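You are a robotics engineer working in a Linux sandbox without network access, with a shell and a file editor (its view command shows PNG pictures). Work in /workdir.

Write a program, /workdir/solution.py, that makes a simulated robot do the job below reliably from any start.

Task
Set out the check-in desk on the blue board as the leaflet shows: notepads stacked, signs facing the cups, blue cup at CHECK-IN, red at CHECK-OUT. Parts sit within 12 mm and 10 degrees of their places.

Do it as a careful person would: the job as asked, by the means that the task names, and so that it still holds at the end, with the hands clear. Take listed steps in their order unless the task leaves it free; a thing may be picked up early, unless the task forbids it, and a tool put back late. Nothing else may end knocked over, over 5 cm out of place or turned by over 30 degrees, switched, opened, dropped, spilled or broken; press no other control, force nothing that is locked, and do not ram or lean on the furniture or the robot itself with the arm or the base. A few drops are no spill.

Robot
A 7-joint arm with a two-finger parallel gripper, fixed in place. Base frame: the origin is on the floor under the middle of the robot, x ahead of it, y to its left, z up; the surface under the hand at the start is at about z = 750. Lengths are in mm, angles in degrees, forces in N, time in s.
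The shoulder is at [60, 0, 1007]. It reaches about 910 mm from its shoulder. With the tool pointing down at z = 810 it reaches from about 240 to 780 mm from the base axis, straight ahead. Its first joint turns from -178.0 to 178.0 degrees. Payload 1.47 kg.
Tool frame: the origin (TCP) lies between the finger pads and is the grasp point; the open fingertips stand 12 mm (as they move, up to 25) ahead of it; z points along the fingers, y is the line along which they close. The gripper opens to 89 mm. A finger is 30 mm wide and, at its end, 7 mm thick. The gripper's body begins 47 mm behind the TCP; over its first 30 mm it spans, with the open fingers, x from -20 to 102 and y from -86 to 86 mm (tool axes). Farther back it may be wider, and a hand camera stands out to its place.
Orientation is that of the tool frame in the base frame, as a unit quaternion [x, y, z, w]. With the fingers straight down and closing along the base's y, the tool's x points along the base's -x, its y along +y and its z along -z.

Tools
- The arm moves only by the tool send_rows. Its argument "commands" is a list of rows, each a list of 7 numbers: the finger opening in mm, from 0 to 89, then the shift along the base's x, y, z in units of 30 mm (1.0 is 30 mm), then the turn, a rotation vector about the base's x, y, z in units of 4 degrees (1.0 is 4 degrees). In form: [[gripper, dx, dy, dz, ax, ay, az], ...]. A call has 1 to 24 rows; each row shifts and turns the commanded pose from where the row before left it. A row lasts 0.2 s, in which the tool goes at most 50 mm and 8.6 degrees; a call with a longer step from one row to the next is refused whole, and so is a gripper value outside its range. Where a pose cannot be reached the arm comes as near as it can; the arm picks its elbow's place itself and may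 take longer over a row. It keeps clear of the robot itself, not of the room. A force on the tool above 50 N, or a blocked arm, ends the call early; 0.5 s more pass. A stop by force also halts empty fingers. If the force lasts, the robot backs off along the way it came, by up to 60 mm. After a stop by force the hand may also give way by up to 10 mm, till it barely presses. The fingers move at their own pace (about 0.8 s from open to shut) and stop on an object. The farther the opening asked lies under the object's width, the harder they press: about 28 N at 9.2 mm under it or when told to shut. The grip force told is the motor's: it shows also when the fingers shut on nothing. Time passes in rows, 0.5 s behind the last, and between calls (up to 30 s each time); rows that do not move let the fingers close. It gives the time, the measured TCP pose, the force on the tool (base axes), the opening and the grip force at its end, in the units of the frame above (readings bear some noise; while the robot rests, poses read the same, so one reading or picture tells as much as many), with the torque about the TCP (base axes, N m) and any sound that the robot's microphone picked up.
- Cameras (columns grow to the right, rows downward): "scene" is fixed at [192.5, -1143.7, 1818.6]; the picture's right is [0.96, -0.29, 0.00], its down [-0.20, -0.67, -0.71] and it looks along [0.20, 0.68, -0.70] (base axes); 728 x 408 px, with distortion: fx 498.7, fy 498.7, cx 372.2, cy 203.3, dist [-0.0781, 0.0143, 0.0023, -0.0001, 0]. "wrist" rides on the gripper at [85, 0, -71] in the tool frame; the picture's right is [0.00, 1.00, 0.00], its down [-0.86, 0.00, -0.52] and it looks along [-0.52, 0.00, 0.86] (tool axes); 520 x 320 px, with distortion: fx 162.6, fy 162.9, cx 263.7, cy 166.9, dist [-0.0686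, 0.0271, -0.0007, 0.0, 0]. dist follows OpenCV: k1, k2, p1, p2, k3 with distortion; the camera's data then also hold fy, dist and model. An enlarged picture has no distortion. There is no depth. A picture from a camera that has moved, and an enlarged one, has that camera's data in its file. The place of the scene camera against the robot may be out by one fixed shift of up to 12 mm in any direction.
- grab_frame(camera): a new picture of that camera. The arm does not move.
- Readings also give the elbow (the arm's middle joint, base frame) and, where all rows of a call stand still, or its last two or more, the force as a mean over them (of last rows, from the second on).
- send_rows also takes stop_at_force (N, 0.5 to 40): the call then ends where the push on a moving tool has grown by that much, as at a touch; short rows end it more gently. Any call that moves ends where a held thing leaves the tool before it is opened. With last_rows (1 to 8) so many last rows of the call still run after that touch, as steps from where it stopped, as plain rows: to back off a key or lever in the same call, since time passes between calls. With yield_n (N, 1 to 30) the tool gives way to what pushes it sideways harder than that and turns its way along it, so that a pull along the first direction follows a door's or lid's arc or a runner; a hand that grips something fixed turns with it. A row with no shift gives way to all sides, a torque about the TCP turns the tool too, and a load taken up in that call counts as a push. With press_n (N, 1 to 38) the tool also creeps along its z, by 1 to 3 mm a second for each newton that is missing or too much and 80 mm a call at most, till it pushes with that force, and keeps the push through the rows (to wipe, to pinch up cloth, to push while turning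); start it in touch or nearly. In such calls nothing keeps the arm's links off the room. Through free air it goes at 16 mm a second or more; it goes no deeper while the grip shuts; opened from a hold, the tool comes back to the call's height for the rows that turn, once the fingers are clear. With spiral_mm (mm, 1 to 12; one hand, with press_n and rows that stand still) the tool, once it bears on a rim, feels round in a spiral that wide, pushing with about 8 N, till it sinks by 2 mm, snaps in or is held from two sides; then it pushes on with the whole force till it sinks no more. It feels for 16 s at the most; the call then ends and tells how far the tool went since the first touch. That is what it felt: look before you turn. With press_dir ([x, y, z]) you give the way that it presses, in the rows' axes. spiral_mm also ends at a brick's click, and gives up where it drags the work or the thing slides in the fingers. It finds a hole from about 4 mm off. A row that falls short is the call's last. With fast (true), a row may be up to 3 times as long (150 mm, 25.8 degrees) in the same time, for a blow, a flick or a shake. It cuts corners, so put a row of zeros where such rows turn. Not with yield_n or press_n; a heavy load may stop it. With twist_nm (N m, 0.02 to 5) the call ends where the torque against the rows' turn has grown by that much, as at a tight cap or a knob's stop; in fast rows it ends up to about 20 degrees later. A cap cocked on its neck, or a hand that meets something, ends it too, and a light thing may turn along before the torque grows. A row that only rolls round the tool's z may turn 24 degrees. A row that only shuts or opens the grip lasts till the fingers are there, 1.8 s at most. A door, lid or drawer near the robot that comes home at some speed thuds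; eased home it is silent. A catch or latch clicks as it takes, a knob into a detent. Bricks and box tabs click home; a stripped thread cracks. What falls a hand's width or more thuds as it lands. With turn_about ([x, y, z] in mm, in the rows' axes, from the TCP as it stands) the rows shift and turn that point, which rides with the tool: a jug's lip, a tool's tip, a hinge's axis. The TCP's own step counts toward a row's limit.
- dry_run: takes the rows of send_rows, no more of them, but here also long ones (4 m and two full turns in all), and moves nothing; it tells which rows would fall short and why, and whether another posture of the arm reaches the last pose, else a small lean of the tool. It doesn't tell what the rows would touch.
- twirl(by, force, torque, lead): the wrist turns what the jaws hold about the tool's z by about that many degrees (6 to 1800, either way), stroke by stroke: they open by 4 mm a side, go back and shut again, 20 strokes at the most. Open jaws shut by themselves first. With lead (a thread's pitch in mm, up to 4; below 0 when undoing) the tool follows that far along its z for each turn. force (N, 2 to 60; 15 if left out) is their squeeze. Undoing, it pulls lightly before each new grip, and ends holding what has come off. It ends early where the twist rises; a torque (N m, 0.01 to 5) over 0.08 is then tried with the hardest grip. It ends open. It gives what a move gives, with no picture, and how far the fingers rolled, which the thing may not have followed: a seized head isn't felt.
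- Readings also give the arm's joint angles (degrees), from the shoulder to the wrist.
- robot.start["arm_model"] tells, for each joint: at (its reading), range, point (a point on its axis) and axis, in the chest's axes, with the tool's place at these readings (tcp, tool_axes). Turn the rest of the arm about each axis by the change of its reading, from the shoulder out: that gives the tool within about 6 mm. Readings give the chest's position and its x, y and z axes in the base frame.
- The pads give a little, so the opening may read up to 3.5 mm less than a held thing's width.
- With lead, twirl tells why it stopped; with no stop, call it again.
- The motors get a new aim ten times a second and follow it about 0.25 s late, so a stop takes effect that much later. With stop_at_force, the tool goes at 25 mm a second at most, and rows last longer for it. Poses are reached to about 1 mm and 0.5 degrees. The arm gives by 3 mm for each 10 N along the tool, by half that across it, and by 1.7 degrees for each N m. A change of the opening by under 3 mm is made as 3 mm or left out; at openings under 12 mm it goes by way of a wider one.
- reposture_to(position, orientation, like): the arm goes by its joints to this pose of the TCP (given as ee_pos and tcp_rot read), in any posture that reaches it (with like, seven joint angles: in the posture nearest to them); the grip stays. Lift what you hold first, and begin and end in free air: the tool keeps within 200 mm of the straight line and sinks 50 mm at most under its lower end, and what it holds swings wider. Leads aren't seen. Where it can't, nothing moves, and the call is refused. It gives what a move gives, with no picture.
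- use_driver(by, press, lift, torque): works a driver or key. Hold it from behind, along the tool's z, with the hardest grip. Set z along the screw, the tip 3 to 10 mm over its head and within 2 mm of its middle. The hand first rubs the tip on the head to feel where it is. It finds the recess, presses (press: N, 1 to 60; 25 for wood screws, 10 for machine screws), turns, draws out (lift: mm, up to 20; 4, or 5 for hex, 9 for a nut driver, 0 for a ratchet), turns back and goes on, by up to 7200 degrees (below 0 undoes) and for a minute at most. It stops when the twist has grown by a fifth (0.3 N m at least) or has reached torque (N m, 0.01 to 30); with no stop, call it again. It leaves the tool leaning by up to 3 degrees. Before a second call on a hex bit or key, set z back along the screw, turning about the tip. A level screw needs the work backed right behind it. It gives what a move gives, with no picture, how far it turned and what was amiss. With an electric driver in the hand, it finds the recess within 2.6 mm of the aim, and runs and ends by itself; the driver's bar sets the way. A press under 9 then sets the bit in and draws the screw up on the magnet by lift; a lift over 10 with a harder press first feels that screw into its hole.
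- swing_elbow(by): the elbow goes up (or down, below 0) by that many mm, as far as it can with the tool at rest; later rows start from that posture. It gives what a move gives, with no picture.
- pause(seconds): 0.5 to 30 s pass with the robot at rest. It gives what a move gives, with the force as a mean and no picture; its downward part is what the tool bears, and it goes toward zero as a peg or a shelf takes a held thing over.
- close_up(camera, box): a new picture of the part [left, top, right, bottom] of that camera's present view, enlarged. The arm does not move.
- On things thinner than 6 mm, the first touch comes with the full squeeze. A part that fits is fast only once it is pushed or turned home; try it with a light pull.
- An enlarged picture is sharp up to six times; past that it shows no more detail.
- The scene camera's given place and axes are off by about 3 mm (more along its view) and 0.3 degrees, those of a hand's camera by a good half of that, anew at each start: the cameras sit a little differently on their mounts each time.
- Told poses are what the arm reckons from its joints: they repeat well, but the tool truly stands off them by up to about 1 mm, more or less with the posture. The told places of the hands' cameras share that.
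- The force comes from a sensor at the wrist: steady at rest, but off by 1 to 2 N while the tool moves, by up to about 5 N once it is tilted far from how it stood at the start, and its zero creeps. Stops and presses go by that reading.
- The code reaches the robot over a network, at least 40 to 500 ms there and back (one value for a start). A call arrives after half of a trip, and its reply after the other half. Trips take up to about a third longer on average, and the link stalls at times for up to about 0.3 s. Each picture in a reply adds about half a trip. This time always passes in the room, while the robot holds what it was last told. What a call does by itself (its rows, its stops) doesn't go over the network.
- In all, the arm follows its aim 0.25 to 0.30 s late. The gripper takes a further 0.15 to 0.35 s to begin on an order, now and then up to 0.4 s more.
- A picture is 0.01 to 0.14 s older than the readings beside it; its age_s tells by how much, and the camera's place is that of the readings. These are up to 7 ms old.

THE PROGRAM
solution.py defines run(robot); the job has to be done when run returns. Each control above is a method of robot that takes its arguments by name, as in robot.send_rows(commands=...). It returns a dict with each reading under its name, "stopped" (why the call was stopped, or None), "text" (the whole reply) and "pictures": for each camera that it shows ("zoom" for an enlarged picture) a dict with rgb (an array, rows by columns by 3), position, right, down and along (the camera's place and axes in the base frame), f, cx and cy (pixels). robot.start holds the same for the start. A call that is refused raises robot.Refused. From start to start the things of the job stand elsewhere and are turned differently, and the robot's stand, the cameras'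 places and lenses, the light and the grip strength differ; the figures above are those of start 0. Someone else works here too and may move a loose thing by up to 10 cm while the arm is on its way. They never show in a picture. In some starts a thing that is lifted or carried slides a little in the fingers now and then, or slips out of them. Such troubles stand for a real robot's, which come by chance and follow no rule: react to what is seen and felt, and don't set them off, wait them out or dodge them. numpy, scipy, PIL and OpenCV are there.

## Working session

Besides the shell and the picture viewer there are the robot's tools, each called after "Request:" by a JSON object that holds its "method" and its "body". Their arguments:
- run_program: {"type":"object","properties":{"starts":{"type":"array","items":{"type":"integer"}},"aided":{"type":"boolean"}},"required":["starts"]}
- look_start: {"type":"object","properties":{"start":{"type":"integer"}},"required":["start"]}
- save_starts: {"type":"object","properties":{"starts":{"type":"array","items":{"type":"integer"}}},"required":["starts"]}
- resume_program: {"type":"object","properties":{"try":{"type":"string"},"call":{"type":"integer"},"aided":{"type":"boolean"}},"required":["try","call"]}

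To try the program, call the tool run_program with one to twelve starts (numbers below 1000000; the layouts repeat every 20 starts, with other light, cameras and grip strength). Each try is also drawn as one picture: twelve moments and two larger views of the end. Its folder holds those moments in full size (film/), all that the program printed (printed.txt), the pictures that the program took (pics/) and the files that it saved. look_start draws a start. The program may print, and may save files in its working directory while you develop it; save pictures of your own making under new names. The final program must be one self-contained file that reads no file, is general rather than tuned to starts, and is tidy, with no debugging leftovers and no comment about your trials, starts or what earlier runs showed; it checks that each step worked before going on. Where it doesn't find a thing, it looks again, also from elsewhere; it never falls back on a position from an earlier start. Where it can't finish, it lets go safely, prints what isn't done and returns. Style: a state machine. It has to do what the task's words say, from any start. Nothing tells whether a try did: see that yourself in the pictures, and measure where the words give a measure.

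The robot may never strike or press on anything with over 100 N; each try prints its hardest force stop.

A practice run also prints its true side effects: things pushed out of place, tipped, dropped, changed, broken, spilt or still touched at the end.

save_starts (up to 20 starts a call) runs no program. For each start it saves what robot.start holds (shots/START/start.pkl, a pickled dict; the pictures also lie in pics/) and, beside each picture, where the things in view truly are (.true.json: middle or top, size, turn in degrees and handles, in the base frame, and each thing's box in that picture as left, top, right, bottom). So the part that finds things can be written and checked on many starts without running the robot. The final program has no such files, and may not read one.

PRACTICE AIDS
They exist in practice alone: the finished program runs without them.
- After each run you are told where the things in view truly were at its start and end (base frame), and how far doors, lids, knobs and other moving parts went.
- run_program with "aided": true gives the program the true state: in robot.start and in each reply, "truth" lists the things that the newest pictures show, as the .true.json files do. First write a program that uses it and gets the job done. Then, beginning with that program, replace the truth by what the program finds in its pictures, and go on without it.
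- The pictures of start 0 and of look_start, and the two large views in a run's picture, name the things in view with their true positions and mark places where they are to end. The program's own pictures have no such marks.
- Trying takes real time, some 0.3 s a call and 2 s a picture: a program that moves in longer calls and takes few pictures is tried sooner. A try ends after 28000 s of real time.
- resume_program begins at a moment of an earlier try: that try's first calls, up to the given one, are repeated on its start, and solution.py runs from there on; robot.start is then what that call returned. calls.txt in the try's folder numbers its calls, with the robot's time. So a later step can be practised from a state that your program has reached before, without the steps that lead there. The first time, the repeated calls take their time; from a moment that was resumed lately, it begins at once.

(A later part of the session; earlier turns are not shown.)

```bash
cd /workdir && cat src/g_job.py
```

```text
# --------------------------------------------------------------------------
# Taking pictures
# --------------------------------------------------------------------------

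# Bearing and radius round the shoulder, height, lean and roll of the tool.
SURVEY = [(25, 290, 1010, 0, -135), (-40, 290, 1010, 0, 135), (-50, 400, 1060, 30, 0),
          (-8, 560, 1050, 15, 0), (-8, 400, 1070, 35, 0), (40, 400, 1060, 30, 0)]
SECOND_SURVEY = [(60, 380, 1100, 25, 0), (15, 490, 1080, 25, 0), (-30, 490, 1080, 25, 0),
                 (-70, 380, 1100, 25, 0), (-15, 270, 1060, 0, 135)]


class Eyes:
    def __init__(self, robot, arm):
        self.robot, self.arm = robot, arm
        self.cameras = {name: Camera(np.eye(4), np.ones(3, np.float32)) for name in MOUNT_PLAY}
        self.whole = {name: View(robot.start["pictures"][name], camera, []) for name, camera in self.cameras.items()}
        self.mount = inverse(arm.pose) @ self.whole["wrist"].told

    def enlarged(self, name, low, high):
        picture = self.robot.close_up(camera=name, box=np.r_[low, high].tolist())["pictures"]["zoom"]
        bodies = [apply(self.arm.pose, body) for body in hand_bodies(self.arm.width)]
        if name == "scene":
            bodies += arm_bodies(self.arm.model, self.arm.joints)
        return View(picture, self.cameras[name], bodies)

    def view_of(self, name, points):
        """An enlarged picture that takes in the points."""
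        whole = self.whole[name]
        frame = self.arm.pose @ self.mount if name == "wrist" else whole.told
        pixels = np.clip(whole.project(points, frame @ whole.camera.correction), 0, whole.size)
        low, high = pixels.min(0), pixels.max(0)
        half = np.clip(((high - low) / whole.size).max(), 1 / 6, 1) * whole.size / 2
        middle = np.clip((low + high) / 2, half, whole.size - half)
        return self.enlarged(name, middle - half, middle + half)

    def view_round(self, name, points, margin):
        """An enlarged picture of the points and of the desk round them."""
        return self.view_of(name, np.vstack([points + offset for offset in ring(margin, 0)[:-1:9]]))

    def close_look(self, look, frame):
        return [self.view_round(name, apply(frame, np.vstack([piece.corners for piece in look])), 18) for name in self.cameras]

    def sweep(self):
        """What the hand's camera sees beyond the fingers, in three enlarged pictures."""
        size = self.whole["wrist"].size
        return [self.enlarged("wrist", size * (left, 0.08), size * (left + 0.54, 0.62)) for left in (0, 0.23, 0.46)]

    def overview(self):
        return self.view_of("scene", np.array(list(itertools.product((200, 820), (-680, 520), (TABLE, TABLE + 100)))))


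# --------------------------------------------------------------------------
# The job
# --------------------------------------------------------------------------

MAX_TRIES, MAX_SEARCHES, MAX_TROUBLES = 10, 12, 30


class State(Enum):
    SURVEY, CHOOSE, SEARCH, APPROACH, TAKE, CARRY, SET_DOWN, PUSH, VERIFY, RECOVER, INSPECT, FINISH, END = range(13)


class Job:
    """Each state is the method of its name, and returns the next state."""

    def __init__(self, robot):
        self.robot = robot
        self.arm = Arm(robot)
        self.eyes = Eyes(robot, self.arm)
        self.planner = Planner(self.arm.model)
        self.desk = self.part = self.plan = None
        self.holding = False
        self.inspected = False
        self.way_back = []     # frames that lead the empty hand out from among the parts
        self.troubles = 0

    def run(self):
        state = State.SURVEY
        while state is not State.END:
            DBG("STATE", state.name, self.part and self.part.name, self.arm.reading["time"])
            try:
                state = getattr(self, state.name.lower())()
            except (Trouble, self.robot.Refused) as trouble:
                print(f"{state.name.lower()}: {trouble}")
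                self.troubles += 1
                state = State.RECOVER if self.troubles < MAX_TROUBLES else State.END if state is State.FINISH else State.FINISH
        self.report()

    # Moves

    def go(self, goal, step=25.0, swing=5.0, **guard):
        stopped = self.arm.move(goal, step, swing, **guard)
        if stopped or self.arm.misses(goal):
            raise Trouble(stopped or "a pose is out of reach")

    def rise(self, height):
        """Goes straight up till the hand is over the height, or as far as the arm reaches."""
        lowest = apply(self.arm.pose, hand_points(self.arm.width)[:, :3])[:, 2].min()
        for rise in np.arange(height - lowest, 0, -20):
            goal = shift(0, 0, rise) @ self.arm.pose
            if self.arm.model.solve(goal, [self.arm.joints], 15)[1][0] < 2:
                return self.go(goal, 35)

    def travel(self, goal, posture):
        """Takes the empty hand to a frame in a given posture."""
        arm = self.arm
        obstacles = self.desk.obstacles() if self.desk else [("table", shift(0, 0, TABLE + 120))]
        route = self.planner.route(arm.pose, arm.joints, goal, posture, hand_points(arm.opening), obstacles)
        if route is None:
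            raise Trouble("there is no free way")
        rise, postures, _ = route
        if rise:
            self.go(shift(0, 0, rise) @ arm.pose, 40)
        for last in postures:
            for q in np.linspace(arm.joints, last, int(np.abs(last - arm.joints).max() / 60) + 2)[1:]:
                frames = arm.model.forward(np.linspace(arm.joints, q, 16)[1:])[0]
                try:
                    stopped = arm.reposture(frames[-1], q)
                except self.robot.Refused:
                    stopped = arm.follow(frames)
                if stopped:
                    raise Trouble(stopped)
        self.go(goal, 30)

    def reach(self, goal):
        posture, _ = self.planner.best_posture([goal], self.desk.obstacles() if self.desk else [])
        if posture is None:
            raise Trouble("a pose is out of reach")
        self.travel(goal, posture)

    # Looking

    def look_from(self, viewpoints):
        self.rise(TABLE + 150)
        views = []
        for bearing, radius, height, lean, roll in viewpoints:
            self.reach(flat(*self.arm.model.shoulder[:2], height, bearing) @ shift(radius) @ leaning(0, lean, roll))
            views += self.eyes.sweep()
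        return views + [self.eyes.overview()]

    def look_round(self, point):
        """Views of a spot from above and from three sides, as far as the arm gets there."""
        self.rise(TABLE + 150)
        point, views = np.r_[point[:2], TABLE + 30], []
        for side, leans in ((-70, (35, 20)), (0, (40, 25)), (70, (35, 20)), (0, (0, 12))):
            goals = [shift(*point) @ leaning(self.arm.model.bearing(point) + side / share, lean) @ shift(-35, 0, -240)
                     for share in (1, 2) for lean in leans]
            for goal in goals:
                posture, strain = self.planner.best_posture([goal], self.desk.obstacles())
                if strain < 30 and clearance(self.desk.obstacles() + ROBOT, goal, hand_points(self.arm.opening))[0] > 30:
                    self.travel(goal, posture)
                    views.append(self.eyes.view_round("wrist", point, 210))
                    break
        return views + [self.eyes.view_round("scene", point, 250)]

    def confirm(self, part, within=15.0):
        """Looks at the part from where the hand is, and tells whether it is about where it should be.

        Less will do where an earlier doubt about this very spot has proved groundless."""
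        sighting = self.desk.sight(part, self.eyes.close_look(self.desk.look(part), part.frame), part.frame, 10)
        DBG("  confirm", part.name, sighting.frame, round(sighting.edges, 2), round(sighting.colours, 2), round(sighting.coverage, 2), np.round(part.offset(sighting.frame), 1))
        if sighting.score < CONVINCING / np.sqrt(1 + len(part.failures())) or part.offset(sighting.frame)[0] > within:
            return False
        self.desk.note(part, sighting.frame)
        return True

    def grips(self):
        """Whether the readings tell of the planned part between the fingers."""
        low, high = self.plan.grasp.width
        return low < self.arm.width < high and self.arm.reading["gripper_force"] > 0.4

    # States

    def survey(self):
        views = []
        for viewpoints in (SURVEY, SECOND_SURVEY):
            views += self.look_from(viewpoints)
            board = find_board(views, self.eyes.cameras)
            if board is not None:
                self.desk = Desk(board)
                self.desk.find(views)
                return State.CHOOSE
        return State.FINISH

    def choose(self):
        desk = self.desk
        if any(not part.located and part.searches < MAX_SEARCHES for part in desk.parts):
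            return State.SEARCH
        for part in desk.parts:
            if part.located and not desk.is_placed(part) and desk.has_base(part):
                part = desk.blocker(part) or part
                if part.tries < MAX_TRIES:
                    self.part, self.inspected = part, False
                    part.tries += 1
                    return State.APPROACH
        return State.FINISH if self.inspected else State.INSPECT

    def search(self):
        """Looks round the spot where a part went missing, and at its neighbours; then over the whole desk."""
        desk, views = self.desk, []
        missing = [part for part in desk.parts if not part.located and part.searches < MAX_SEARCHES]
        for part in missing:
            part.searches += 1
        lost = self.part if self.part in missing else missing[0]
        if lost.frame is not None:
            views += self.look_round(lost.frame[:3, 3])
            neighbours = [part for part in desk.parts if part.located and not desk.is_covered(part)
                          and np.linalg.norm((part.frame - lost.frame)[:2, 3]) < 170]
            for part in neighbours:
                part.located = False
            missing += neighbours
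            desk.find(views)
        for viewpoints in (SURVEY, SECOND_SURVEY):
            if not all(part.located for part in missing):
                views += self.look_from(viewpoints)
                desk.find(views)
        for part in missing:
            part.searches += 0 if part.located else MAX_SEARCHES // 2
        return State.CHOOSE

    def approach(self):
        desk, part = self.desk, self.part
        self.plan = self.planner.next_move(desk, part)
        if self.plan is None:
            part.tries += MAX_TRIES // 3
            raise Trouble(f"there is no way to take the {part.name}")
        self.arm.grip(self.plan.grasp.opening)
        self.travel(part.frame @ self.plan.grasp.way_in[0], self.plan.posture)
        if not self.confirm(part):
            raise Trouble(f"the {part.name} has moved")
        return State.TAKE

    def take(self):
        part, grasp = self.part, self.plan.grasp
        self.way_back = [part.frame @ grasp.way_in[0]]
        self.go(self.way_back[0])
        self.go(part.frame @ grasp.way_in[1], 10, stop_at_force=6)
        if not self.confirm(part, 5):
            raise Trouble(f"the {part.name} has moved")
        for T in grasp.way_in[1:]:
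            self.way_back.insert(0, self.arm.pose)
            self.go(part.frame @ T, 4, 2)
        self.arm.grip(grasp.squeeze)
        if not self.grips():
            raise Trouble(f"the fingers did not get the {part.name}")
        self.holding = part.taken = True
        self.desk.nested &= part is not self.desk.red
        return State.CARRY

    def carry(self):
        desk, part, grasp = self.desk, self.part, self.plan.grasp
        self.way_back = []
        self.go(shift(0, 0, 15) @ self.arm.pose, 5)
        way = self.planner.lowest_carry(self.arm.pose, self.arm.joints, self.plan.goal @ grasp.landing, part.kind, grasp,
                                        desk.obstacles(desk.moving_with(part)))
        if way is None:
            raise Trouble("there is no free way")
        stopped = self.arm.follow(way)
        self.arm.rest()
        if not self.grips() or self.arm.misses(way[-1], 30):
            raise Trouble(stopped or f"the {part.name} did not come along")
        return State.SET_DOWN

    def set_down(self):
        desk, part, grasp = self.desk, self.part, self.plan.grasp
        goal = self.plan.goal
        landing = goal @ grasp.landing
        if self.arm.pose[2, 3] > landing[2, 3] + 35:
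            self.arm.move(shift(0, 0, 35) @ landing, 15)
        self.arm.rest()
        if not self.grips():
            raise Trouble(f"the {part.name} has slipped out")
        self.arm.move(shift(0, 0, -1) @ landing, 5, stop_at_force=3)
        if self.arm.misses(landing, 15 if part.kind == "cup" else 30):
            raise Trouble(f"the {part.name} touched down too early")
        self.arm.grip(grasp.release)
        self.holding = False
        desk.note(part, goal)
        self.way_back = [goal @ T for T in grasp.way_out]
        self.back_out(5 if part.kind == "notepad" else 15)
        return State.PUSH if part.kind == "notepad" else State.VERIFY

    def back_out(self, step):
        while self.way_back:
            self.go(self.way_back.pop(0), step, 2.5)

    def push(self):
        """Slides a notepad home against the rack's back with both fingertips, which also squares it."""
        part, opening = self.part, 70
        home = part.place @ shift(-PAD_DEPTH / 2 - FINGER_WIDTH / 2, 0, fingertip(opening) - 3) @ leaning(0, 0)
        start = part.place @ shift(-OVERHANG[part.name] - 12) @ inverse(part.place) @ home
        self.reach(shift(0, 0, 100) @ start)
        self.arm.grip(opening)
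        self.way_back = [shift(0, 0, 100) @ start]
        self.go(shift(0, 0, 25) @ start)
        self.go(start, 10, stop_at_force=5)
        self.arm.move(blend(start, home, 1.1), 4, stop_at_force=4)
        self.way_back = [blend(self.arm.pose, start, 0.3), shift(0, 0, 100) @ blend(self.arm.pose, start, 0.3)]
        self.back_out(20)
        return State.VERIFY

    def verify(self):
        self.plan = None
        if not self.confirm(self.part):
            self.desk.doubt(self.part)
        return State.CHOOSE

    def recover(self):
        if self.desk is None:
            return State.SURVEY
        if self.plan:
            self.part.failed += ((self.part.frame, self.part.frame @ self.plan.grasp.hold),)
        if self.holding:
            self.let_go()
        elif self.way_back and self.plan:
            self.arm.grip(self.plan.grasp.opening)
        self.plan = None
        if self.part:
            self.desk.doubt(self.part)
        self.back_out(10)
        return State.CHOOSE

    def let_go(self):
        """Ends a carry that has failed: notes where the part fell, or puts it back."""
        part, grasp = self.part, self.plan.grasp
        self.holding = False
        self.arm.rest()
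        if self.grips():
            origin = part.frame @ grasp.way_in[-1]
            self.arm.move(shift(0, 0, 25) @ self.arm.pose, 10)
            way = self.planner.carry(self.arm.pose, origin, load_points(part.kind, grasp), self.desk.obstacles(self.desk.moving_with(part)))
            if way is not None and not self.arm.follow(way):
                self.arm.move(shift(0, 0, -1) @ origin, 5, stop_at_force=3)
                self.way_back = [part.frame @ T for T in grasp.way_in[-2::-1]]
            else:
                self.arm.move(shift(0, 0, TABLE - self.arm.pose[2, 3]) @ self.arm.pose, 5, stop_at_force=3)
        if not self.way_back:
            fallen = self.arm.pose @ inverse(grasp.hold)
            self.desk.note(part, flat(*fallen[:2, 3], self.desk.levels(part.kind, fallen[:3, 3]).min(), yaw_of(fallen)))
        self.arm.grip(grasp.opening)

    def inspect(self):
        self.part = None
        views = self.look_from(SURVEY[::-1])
        for part in [part for part in self.desk.parts if not self.desk.is_covered(part)]:
            part.located = False
        self.desk.find(views)
        self.inspected = True
        return State.CHOOSE

    def finish(self):
        if self.holding:
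            self.let_go()
        self.back_out(10)
        self.rise(TABLE + 200)
        return State.END

    def report(self):
        if self.desk is None:
            print("Nothing is done: the board was not found.")
            return
        undone = [part.name for part in self.desk.parts if not self.desk.is_placed(part, 3.5)]
        print("Not in place: " + ", ".join(undone) + "." if undone else "The desk is set out.")


def run(robot):
    Job(robot).run()
```

```bash
cd /workdir && cat src/c_see.py src/d_view.py
```

```text
# --------------------------------------------------------------------------
# How the parts look
# --------------------------------------------------------------------------

STEP, DARK_LINE, BRIGHT_LINE = 0, -1, 1
UP = (0, 0, 1)


def ring(radius, z, x=0.0, y=0.0):
    a = np.radians(np.arange(0, 361, 10))
    return np.stack([x + radius * np.cos(a), y + radius * np.sin(a), np.full_like(a, z)], 1)


def oblong(x0, x1, y0, y1, z):
    return np.array([(x0, y0, z), (x1, y0, z), (x1, y1, z), (x0, y1, z), (x0, y0, z)], float)


def lathe(*profile):
    return np.vstack([ring(radius, z)[:-1] for radius, z in profile])


def extrusion(half_width, *profile):
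    return np.array([(x, y, z) for x, z in profile for y in (-half_width, half_width)], float)


def strokes(starts, ends, normals, others, sort, spacing=5.0):
    """Samples along segments, as rows: point, direction, the normals on both sides, sort and length."""
    lengths = np.linalg.norm(ends - starts, axis=1)
    counts = np.ceil(lengths / spacing).astype(int)
    i = np.repeat(np.arange(len(starts)), counts)
    t = np.concatenate([(np.arange(n) + 0.5) / n for n in counts])[:, None]
    return np.column_stack([starts[i] + t * (ends - starts)[i], (ends - starts)[i] / lengths[i, None],
                            normals[i], others[i], np.full(len(i), sort), (lengths / counts)[i]])


def mark(points, normal, sort, spacing=5.0):
    """A line on a surface; without a normal it runs round the part's axis."""
    points = np.asarray(points, float)
    normals = (points[1:] + points[:-1]) * [1, 1, 0] if normal is None else np.tile(normal, (len(points) - 1, 1))
    normals = normals / np.linalg.norm(normals, axis=1, keepdims=True)
    return strokes(points[:-1], points[1:], normals, normals, sort, spacing)


class Piece:
    """A convex piece of a part: its edges, the marks on it and the colours of spots on its faces."""

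    def __init__(self, corners, paint, marks=(), outline=1.0):
        hull = ConvexHull(corners)
        self.corners = corners[hull.vertices]
        self.planes = np.unique(hull.equations.round(4), axis=0)
        normals = hull.equations[:, :3]
        face, k = np.nonzero(hull.neighbors > np.arange(len(normals))[:, None])
        other = hull.neighbors[face, k]
        starts, ends = (corners[hull.simplices[face, (k + i) % 3]] for i in (1, 2))
        bent = ((normals[face] * normals[other]).sum(1) < 0.9999) & (np.linalg.norm(ends - starts, axis=1) > 0.9)
        self.edges = strokes(starts[bent], ends[bent], normals[face[bent]], normals[other[bent]], STEP)
        self.edges[:, 13] *= outline
        self.marks = np.vstack([np.zeros((0, 14)), *marks])
        triangles = corners[hull.simplices]
        areas = np.linalg.norm(np.cross(triangles[:, 1] - triangles[:, 0], triangles[:, 2] - triangles[:, 0]), axis=1)
        random = np.random.default_rng(0)
        chosen = random.choice(len(areas), 700, p=areas / areas.sum())
        spots = (random.dirichlet([1, 1, 1], len(chosen))[..., None] * triangles[chosen]).sum(1)
        colours = np.array([paint(*spot, *normal) or "" for spot, normal in zip(spots, normals[chosen])])
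        self.spots, self.normals, self.colours = (a[colours != ""] for a in (spots, normals[chosen], colours))

    def lines(self, eye):
        """The samples of edges and marks that show from the eye."""
        def facing(rows, column):
            sight = eye - rows[:, :3]
            return (rows[:, column:column + 3] * sight).sum(1) / np.linalg.norm(sight, axis=1)

        outline = (facing(self.edges, 6) > 0) != (facing(self.edges, 9) > 0)
        return np.vstack([self.edges[outline], self.marks[facing(self.marks, 6) > 0.2]])

    def hides(self, eye, points):
        """Which points lie behind this piece as seen from the eye."""
        height = points @ self.planes[:, :3].T + self.planes[:, 3] + 0.2
        rate = (eye - points) @ self.planes[:, :3].T + 1e-9
        crossing = -height / rate
        return np.where(rate < 0, crossing, 0).max(1, initial=0.01) < np.where(rate > 0, crossing, 1).min(1)


GLYPHS = {
    "C": [[(.92, .9), (.55, 1), (.15, .82), (0, .45), (.15, .12), (.55, 0), (1, .15)]],
    "H": [[(0, 0), (0, 1)], [(1, 0), (1, 1)], [(.1, .52), (.9, .52)]],
    "E": [[(1, 1), (0, 1), (0, 0), (1, 0)], [(.1, .52), (.8, .52)]],
    "K": [[(0, 0), (0, 1)], [(.9, 1), (.2, .52), (1, 0)]],
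    "-": [[(0, .42), (1, .42)]],
    "I": [[(0, 0), (0, 1)]],
    "N": [[(0, 0), (0, 1), (1, 0), (1, 1)]],
    "O": [[(.5, 1), (.15, .85), (0, .5), (.15, .15), (.5, 0), (.85, .15), (1, .5), (.85, .85), (.5, 1)]],
    "U": [[(0, 1), (0, .3), (.2, .03), (.5, 0), (.85, .2), (1, .6), (1, 1)]],
    "T": [[(0, 1), (1, 1)], [(.5, 0), (.5, .9)]],
}


def sign_look(text, ink, spans, low, high):
    """A folded card; the letters stand between `low` and `high` on its face, each over its span."""
    face = shift(-SIGN_DEPTH / 2) @ turn("y", SIGN_LEAN)
    front = -face[:3, 0]
    letters = [mark(apply(face, [(0, -left - u * (right - left), low + v * (high - low)) for u, v in stroke]), front, DARK_LINE, 4)
               for letter, (left, right) in zip(text, spans) for stroke in GLYPHS[letter]]

    def paint(x, y, z, nx, ny, nz):
        beyond = max(abs(z / face[2, 2] - (low + high) / 2) - (high - low) / 2, abs(y) - 70)
        return "white" if nz < 0 or beyond > 9 else ink if beyond < -2 else None

    def plate(length):
        return extrusion(SIGN_WIDTH / 2, (0, 0), (0, length), (0.7, length), (0.7, 0))

    return [Piece(apply(face, plate(SIGN_FACE)), paint, letters, outline=0.4),
            Piece(apply(shift(SIGN_DEPTH / 2) @ turn("y", -90), plate(SIGN_DEPTH)), lambda x, *spot: "white" if x > 0 else None,
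                  outline=0.4)]


def cup_look(colour, foot, rim):
    """A cup, or one cup in another."""
    return [Piece(lathe((23.5, foot), (33.6, foot + 78)), lambda x, y, z, *normal: colour if foot < z < foot + 72 else None),
            Piece(lathe((35.8, foot + 78.5), (35.8, rim), (35, rim + 0.8)), lambda *spot: None,
                  [mark(ring(34.75, rim - 0.3), UP, BRIGHT_LINE), mark(ring(33.5, rim), UP, STEP)])]


def eraser_paint(x, y, z, nx, ny, nz):
    return "dark" if (nz > 0.9 and -50 < x < -30 and 4 < abs(y) < 20) or nz < -0.9 else "red" if z > 7 and x > -22 else None


def gel_paint(x, y, z, nx, ny, nz):
    return "white" if 19 < z < 45 else "green" if 0 < z < 11 or 53 < z < 81 else None


def holder_paint(x, y, z, nx, ny, nz):
    return "dull" if nz > 0.9 else "grey" if nz > -0.9 else None


def notepad_paint(x, y, z, nx, ny, nz):
    return None if nz < 0.9 else "yellow" if y < 86 else "red" if y > 93 else None


LOOKS = {
    "pot": [Piece(lathe((39, 0), (45.5, 97), (45.5, 100)), lambda *spot: None, [mark(ring(43, 98.5), UP, DARK_LINE)], 0.5),
            Piece(lathe((38, 0), (38, 2)), lambda *spot: "black", outline=0.5)],
    "eraser": [Piece(extrusion(26, (-68, 3), (-69, 21), (-55, 33), (-25, 38), (28, 38), (69, 33), (69, 3)), eraser_paint,
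                     [mark([(-26, -22, 38), (-26, 22, 38)], UP, STEP), mark([(-28, 0, 37), (-55, 0, 31)], UP, BRIGHT_LINE)])],
    "notepad": [Piece(extrusion(PAD_WIDTH / 2, *itertools.product((-PAD_DEPTH / 2, PAD_DEPTH / 2), (0, PAD_THICKNESS))), notepad_paint,
                      [mark([(-PAD_DEPTH / 2, 90, PAD_THICKNESS), (PAD_DEPTH / 2, 90, PAD_THICKNESS)], UP, STEP)])],
    "CHECK-IN sign": sign_look("CHECK-IN", "dark ink", [(-70.5, -52), (-47.5, -32.5), (-26, -13), (-10.5, 8), (13, 27.5), (30, 40),
                                            (45.7, 45.7), (53.7, 69.3)], 17.8, 38.7),
    "CHECK-OUT sign": sign_look("CHECK-OUT", "red ink", [(-71.2, -56.7), (-52.2, -41), (-35.5, -24), (-22.5, -7), (-3, 8.5), (10.2, 19.2),
                                              (22.7, 38.7), (43, 55), (57.5, 72)], 19, 35.5),
    "holder": [Piece(lathe((27.5, 0), (30, 31)), holder_paint, [mark(ring(28.3, 31), UP, STEP)])],
    "blue cup": cup_look("blue", 0, 80),
    "red cup": cup_look("red", 0, 80),
    "nested blue cup": cup_look("blue", 0, 80 + NESTING),
    "nested red cup": cup_look("blue", -NESTING, 80),
    "gel": [Piece(lathe((19, 0), (20.5, 3), (20.5, 73), (18.5, 78), (13, 82)), gel_paint,
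                  [mark(ring(20.7, z), None, STEP) for z in (15, 49)]),
            Piece(lathe((12.3, 82), (12.3, 104)), lambda x, y, z, *normal: "white" if z < 104 else None,
                  [mark(ring(12, 104), UP, STEP)])],
}


# --------------------------------------------------------------------------
# Pictures
# --------------------------------------------------------------------------


def small_move(change):
    """The frame for a shift (mm) and a rotation vector (degrees)."""
    T = shift(*change[:3])
    T[:3, :3] = Rotation.from_rotvec(change[3:], degrees=True).as_matrix()
    return T


def ramp(value, zero, one):
    return np.clip((value - zero) / (one - zero), 0, 1)


COLOURS = ("red", "yellow", "green", "blue", "board", "black", "dark", "grey", "dull", "white", "red ink", "dark ink")


def colour_maps(rgb):
    """How far each pixel has each of the COLOURS; the desk's top has the value 1 in the picture."""
    r, g, b = np.moveaxis(rgb, -1, 0)
    most, value = rgb.max(-1) + 0.08, rgb.mean(-1)
    blue = ramp((b - np.maximum(r, g)) / most, 0.21, 0.29)
    paper = cv2.morphologyEx(rgb, cv2.MORPH_CLOSE, np.ones((7, 7), np.uint8))
    neutral, plain = (ramp((image.max(-1) - image.min(-1)) / (image.max(-1) + 0.08), 0.26, 0.16) for image in (rgb, paper))
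    depth = 1 - rgb / (paper + 1e-3)
    written = ramp(depth[..., 1], 0.05, 0.16) * ramp(paper[..., 1], 0.25, 0.4) * plain * ramp(g - b, 0.1, 0.05)
    ink = ramp(cv2.GaussianBlur(written, (0, 0), 3), 0.03, 0.2)
    lit = 0.4 + 0.6 * ramp(cv2.GaussianBlur(paper[..., 1], (0, 0), 2), 0.5, 0.65)
    depth = cv2.GaussianBlur(depth * written[..., None], (0, 0), 3)
    redness = ramp(depth[..., 0] / (depth[..., 1] + 1e-4), 0.88, 0.72)
    return np.dstack([
        ramp((r - np.maximum(g, b)) / most, 0.26, 0.42),
        ramp((np.minimum(r, g) - b) / most, 0.38, 0.55),
        ramp((g - np.maximum(r, b)) / most, 0.07, 0.18),
        blue,
        ramp((b - r) / most, 0.12, 0.22) * ramp((b - g) / most, 0.02, 0.08) * (1 - blue),
        ramp(most, 0.5, 0.36),
        ramp(value, 0.5, 0.33),
        neutral * ramp(value, 0.75, 0.55) * ramp(value, 0.08, 0.24),
        neutral * ramp(value, 0.75, 0.55),
        neutral * ramp(value, 0.2, 0.4) * (1 - 0.5 * ink),
        ink * lit * redness,
        ink * lit * (1 - redness)])


@dataclass
class Camera:
    """What has been learnt about a camera: how it truly sits, and the colour that it gives to white."""
    correction: np.ndarray
    white: np.ndarray


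class View:
    """A picture, with the parts of the robot that may be in the way."""

    def __init__(self, picture, camera, robot_parts):
        self.camera, self.robot_parts = camera, robot_parts
        self.rgb = cv2.GaussianBlur(picture["rgb"].astype(np.float32), (0, 0), 0.7)
        self.size = np.array(self.rgb.shape[1::-1])
        self.told = shift(*picture["position"])
        self.told[:3, :3] = Rotation.from_matrix(np.array([picture[k] for k in ("right", "down", "along")]).T).as_matrix()
        self.focal = np.array([picture["f"], picture.get("fy", picture["f"])])
        self.centre = np.array([picture["cx"], picture["cy"]]) - 0.5
        self.distortion = picture.get("dist", np.zeros(5))

    @property
    def frame(self):
        return self.told @ self.camera.correction

    @cached_property
    def colours(self):
        return (255 * colour_maps(self.rgb / self.camera.white)).astype(np.uint8)

    @cached_property
    def contrast(self):
        return np.log(self.rgb / self.camera.white + 0.25)

    @cached_property
    def unhidden(self):
        mask = np.pad(np.ones(self.size[::-1] - 6, np.uint8), 3)
        for corners in self.robot_parts:
            if ((corners - self.told[:3, 3]) @ self.told[:3, 2] > 0).any():
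                cv2.fillConvexPoly(mask, cv2.convexHull(np.clip(self.project(corners), -9000, 9000).astype(np.int32)), 0)
        return mask > 0

    def project(self, points, frame=None):
        frame = self.frame if frame is None else frame
        local = (points - frame[:3, 3]) @ frame[:3, :3]
        depth = np.maximum(local[..., 2], 0.05 * np.abs(local[..., :2]).max(-1) + 1)
        x, y = local[..., 0] / depth, local[..., 1] / depth
        k1, k2, p1, p2, _ = self.distortion
        r2 = x * x + y * y
        gain = 1 + (k1 + k2 * np.minimum(r2, 6)) * np.minimum(r2, 6) + 2 * (p1 * y + p2 * x)
        return np.stack([x * gain + p2 * r2, y * gain + p1 * r2], -1) * self.focal + self.centre

    def index(self, points):
        """The rows and columns at which the points show."""
        pixels = np.clip(self.project(points) + 0.5, 0, self.size - 1).astype(int)
        return pixels[..., 1], pixels[..., 0]

    def shows(self, points, pieces=()):
        """Which points lie in the picture, hidden neither by the robot nor by the pieces, given with their frames."""
        shown = self.unhidden[self.index(points)]
        for piece, T in pieces:
            back = inverse(T)
            shown[shown] = ~piece.hides(apply(back, self.frame[:3, 3]), apply(back, points[shown]))
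        return shown


class Traces:
    """What one view shows across each sample of a part's lines."""
    HALF = 40

    def __init__(self, view, points, directions, sorts, lengths, reach):
        self.view, self.points, self.length = view, points, lengths.sum()
        self.pixels = view.project(points)
        along = view.project(points + directions) - self.pixels
        stretch = np.linalg.norm(along, axis=1) + 1e-6
        along /= stretch[:, None]
        self.across = along[:, ::-1] * [1, -1]
        self.scale = view.focal[0] / np.linalg.norm(points - view.frame[:3, 3], axis=1)
        self.weight = lengths * np.minimum(stretch / self.scale, 1) * np.minimum(self.scale, 1)
        self.pitch = np.clip((reach * self.scale + 4) / self.HALF, 0.35, 2.0)
        offsets = np.arange(-self.HALF, self.HALF + 1) * self.pitch[:, None]
        grid = self.pixels[:, None] + offsets[..., None] * self.across[:, None]
        gap = np.where(sorts == STEP, np.maximum(1, 0.5 * self.scale), 1.3 + 2.2 * self.scale)[:, None, None]
        left, right, back, ahead, middle = (
            cv2.remap(view.contrast, (grid + gap * side[:, None]).astype(np.float32), None, cv2.INTER_LINEAR, borderMode=cv2.BORDER_REPLICATE)
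            for side in (-self.across, self.across, -along, along, 0 * along))
        change, drift = (np.linalg.norm(d + 1.5 * (d - d.mean(-1, keepdims=True)), axis=-1) for d in (right - left, ahead - back))
        ridge = np.minimum(*(sorts[:, None] * (middle - side).mean(-1) for side in (left, right)))
        response = np.where(sorts[:, None] == STEP, change - 0.7 * drift, 3 * ridge)
        before, peak, after = response[:, :-2], response[:, 1:-1], response[:, 2:]
        is_peak = (peak > before) & (peak >= after) & (peak > 0.03)
        strength = is_peak * (1 - 0.1 / (np.maximum(peak, 0.03) + 0.07))
        place = offsets[:, 1:-1] + self.pitch[:, None] * (after - before) / np.where(is_peak, 2 * (2 * peak - before - after), np.inf)
        best = np.argsort(-strength, 1)[:, :6]
        self.strengths, self.places = (np.take_along_axis(a, best, 1) for a in (strength, place))

    def rates(self, moved_pixels):
        """How far each sample moves across its line for each of the trial moves."""
        return np.stack([((pixels - self.pixels) * self.across).sum(1) for pixels in moved_pixels], 1)


def hand_bodies(opening):
    """The fingers and the front of the palm as convex bodies in the tool frame, a little too large."""
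    tip, half = fingertip(opening), opening / 2
    knuckle_y = np.interp(opening, [4, 25, 50, 89], [54, 63, 73, 86])
    knuckle_z = np.interp(opening, [4, 25, 50, 89], [-39, -42, -52, -70])
    pad = extrusion(17, (half - 2, tip + 2), (half + 9, tip + 2), (half + 17, tip - 9), (half + 17, tip - 44), (half - 2, tip - 44))
    link = extrusion(14, (half - 2, tip - 40), (half + 24, tip - 34), (knuckle_y + 4, knuckle_z + 4), (knuckle_y + 4, knuckle_z - 20), (0, -55))
    palm = extrusion(27, (-54, -45), (54, -45), (54, -85), (-54, -85))
    return [body[:, [1, 0, 2]] * [1, side, 1] for body, side in ((pad, 1), (pad, -1), (link, 1), (link, -1), (palm, 1))]


def rod(a, b, radius):
    corners = radius * np.array([c for c in itertools.product((-1, 0, 1), repeat=3) if np.abs(c).sum() == 2]) * 0.8
    return np.vstack([a + corners, b + corners])


def arm_bodies(model, q):
    """The arm's links, the camera's bracket and the mast as convex bodies."""
    tool, points, axes = (a[0] for a in model.forward(np.array([q])))

    def knuckle(point, axis, half_width):
        return rod(point - half_width * axis, point + half_width * axis, 62)

    chain = [knuckle(model.shoulder - [0, 0, 267], axes[0], 0), knuckle(model.shoulder, axes[0], 0),
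             knuckle(model.shoulder, axes[1], 75), knuckle(points[3], axes[3], 65),
             knuckle(points[4] - 290 * axes[4], axes[3], 50), knuckle(points[4], axes[5], 40),
             knuckle(apply(tool, WRIST_IN_TOOL), axes[6], 0), knuckle(apply(tool, (0, 0, -95)), axes[6], 0)]
    return ([np.vstack(pair) for pair in zip(chain, chain[1:])]
            + [rod(apply(tool, (20, 0, -130)), apply(tool, CAMERA_IN_TOOL), 28), rod(*MAST, 32)])


def best_trial(traces, rates, trials, blur):
    """For each trial move, the share of the lines that it lays on something in the pictures."""
    total = np.zeros(len(trials))
    for trace, rate in zip(traces, rates):
        offsets = np.arange(-trace.HALF - 1, trace.HALF + 2) * trace.pitch[:, None]
        width = np.maximum(blur * trace.scale, 0.8)[:, None, None]
        table = (trace.strengths[:, None] * np.exp(-0.5 * ((offsets[..., None] - trace.places[:, None]) / width) ** 2)).max(2)
        table = (table * trace.weight[:, None]).astype(np.float32)
        index = ((rate / trace.pitch[:, None]).astype(np.float32) @ trials.T.astype(np.float32) + trace.HALF + 1.5)
        total += np.take_along_axis(table, np.clip(index, 0, 2 * trace.HALF + 2).astype(np.int32), 1).sum(0)
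    return total / sum(trace.weight.sum() for trace in traces)


def settle(traces, rates, change, spread, blurs=(2.5, 1.8, 1.2, 1.0, 1.0), known=0.0):
    """Least squares on the nearest edges. Gives the move, and the share of the lines that the pictures show."""
    strengths, places, scale, weight = (np.concatenate([getattr(trace, key) for trace in traces])
                                        for key in ("strengths", "places", "scale", "weight"))
    rates, rows = np.vstack(rates), np.arange(len(scale))
    for blur in blurs:
        width = np.maximum(blur * scale, 0.8)
        fits = strengths * np.exp(-0.5 * ((places - (rates @ change)[:, None]) / width[:, None]) ** 2)
        nearest = fits.argmax(1)
        trust = fits[rows, nearest] * weight / width ** 2 / 10
        change = np.linalg.solve((rates.T * trust) @ rates + np.diag(spread ** -2.0),
                                 (rates.T * trust) @ places[rows, nearest] - known / spread ** 2)
    return change, fits[rows, nearest] @ weight / weight.sum()


def trace_lines(view, T, lines, reach, in_front=()):
    points = apply(T, lines[:, :3])
    shown = view.shows(points, in_front)
    if shown.sum() < 4:
        return None
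    return Traces(view, points[shown], lines[shown, 3:6] @ T[:3, :3].T, lines[shown, 12], lines[shown, 13], reach)


def pose_rates(trace, T):
    """Rates for shifts along and turns about the axes of the frame T."""
    return trace.rates([trace.view.project(apply(T @ small_move(0.1 * unit) @ inverse(T), trace.points)) for unit in np.eye(6)]) * 10


def trial_moves(reach, swing, n=6):
    steps = np.linspace(-1, 1, 2 * n + 1)
    return np.array(list(itertools.product(reach * steps, reach * steps, [0], [0], [0], swing * steps if swing else [0])))


def tumble(traces, rates, reach, swing):
    """The best move in all six ways, found by drawing trials ever closer round the best so far."""
    random, best, spread = np.random.default_rng(0), np.zeros(6), np.repeat([reach, swing], 3) / 2
    for share in (1, 0.5, 0.25):
        trials = best + share * spread * np.vstack([np.zeros(6), random.normal(size=(500, 6))])
        best = trials[best_trial(traces, rates, trials, max(share * reach / 4, 1.5)).argmax()]
    return best
```

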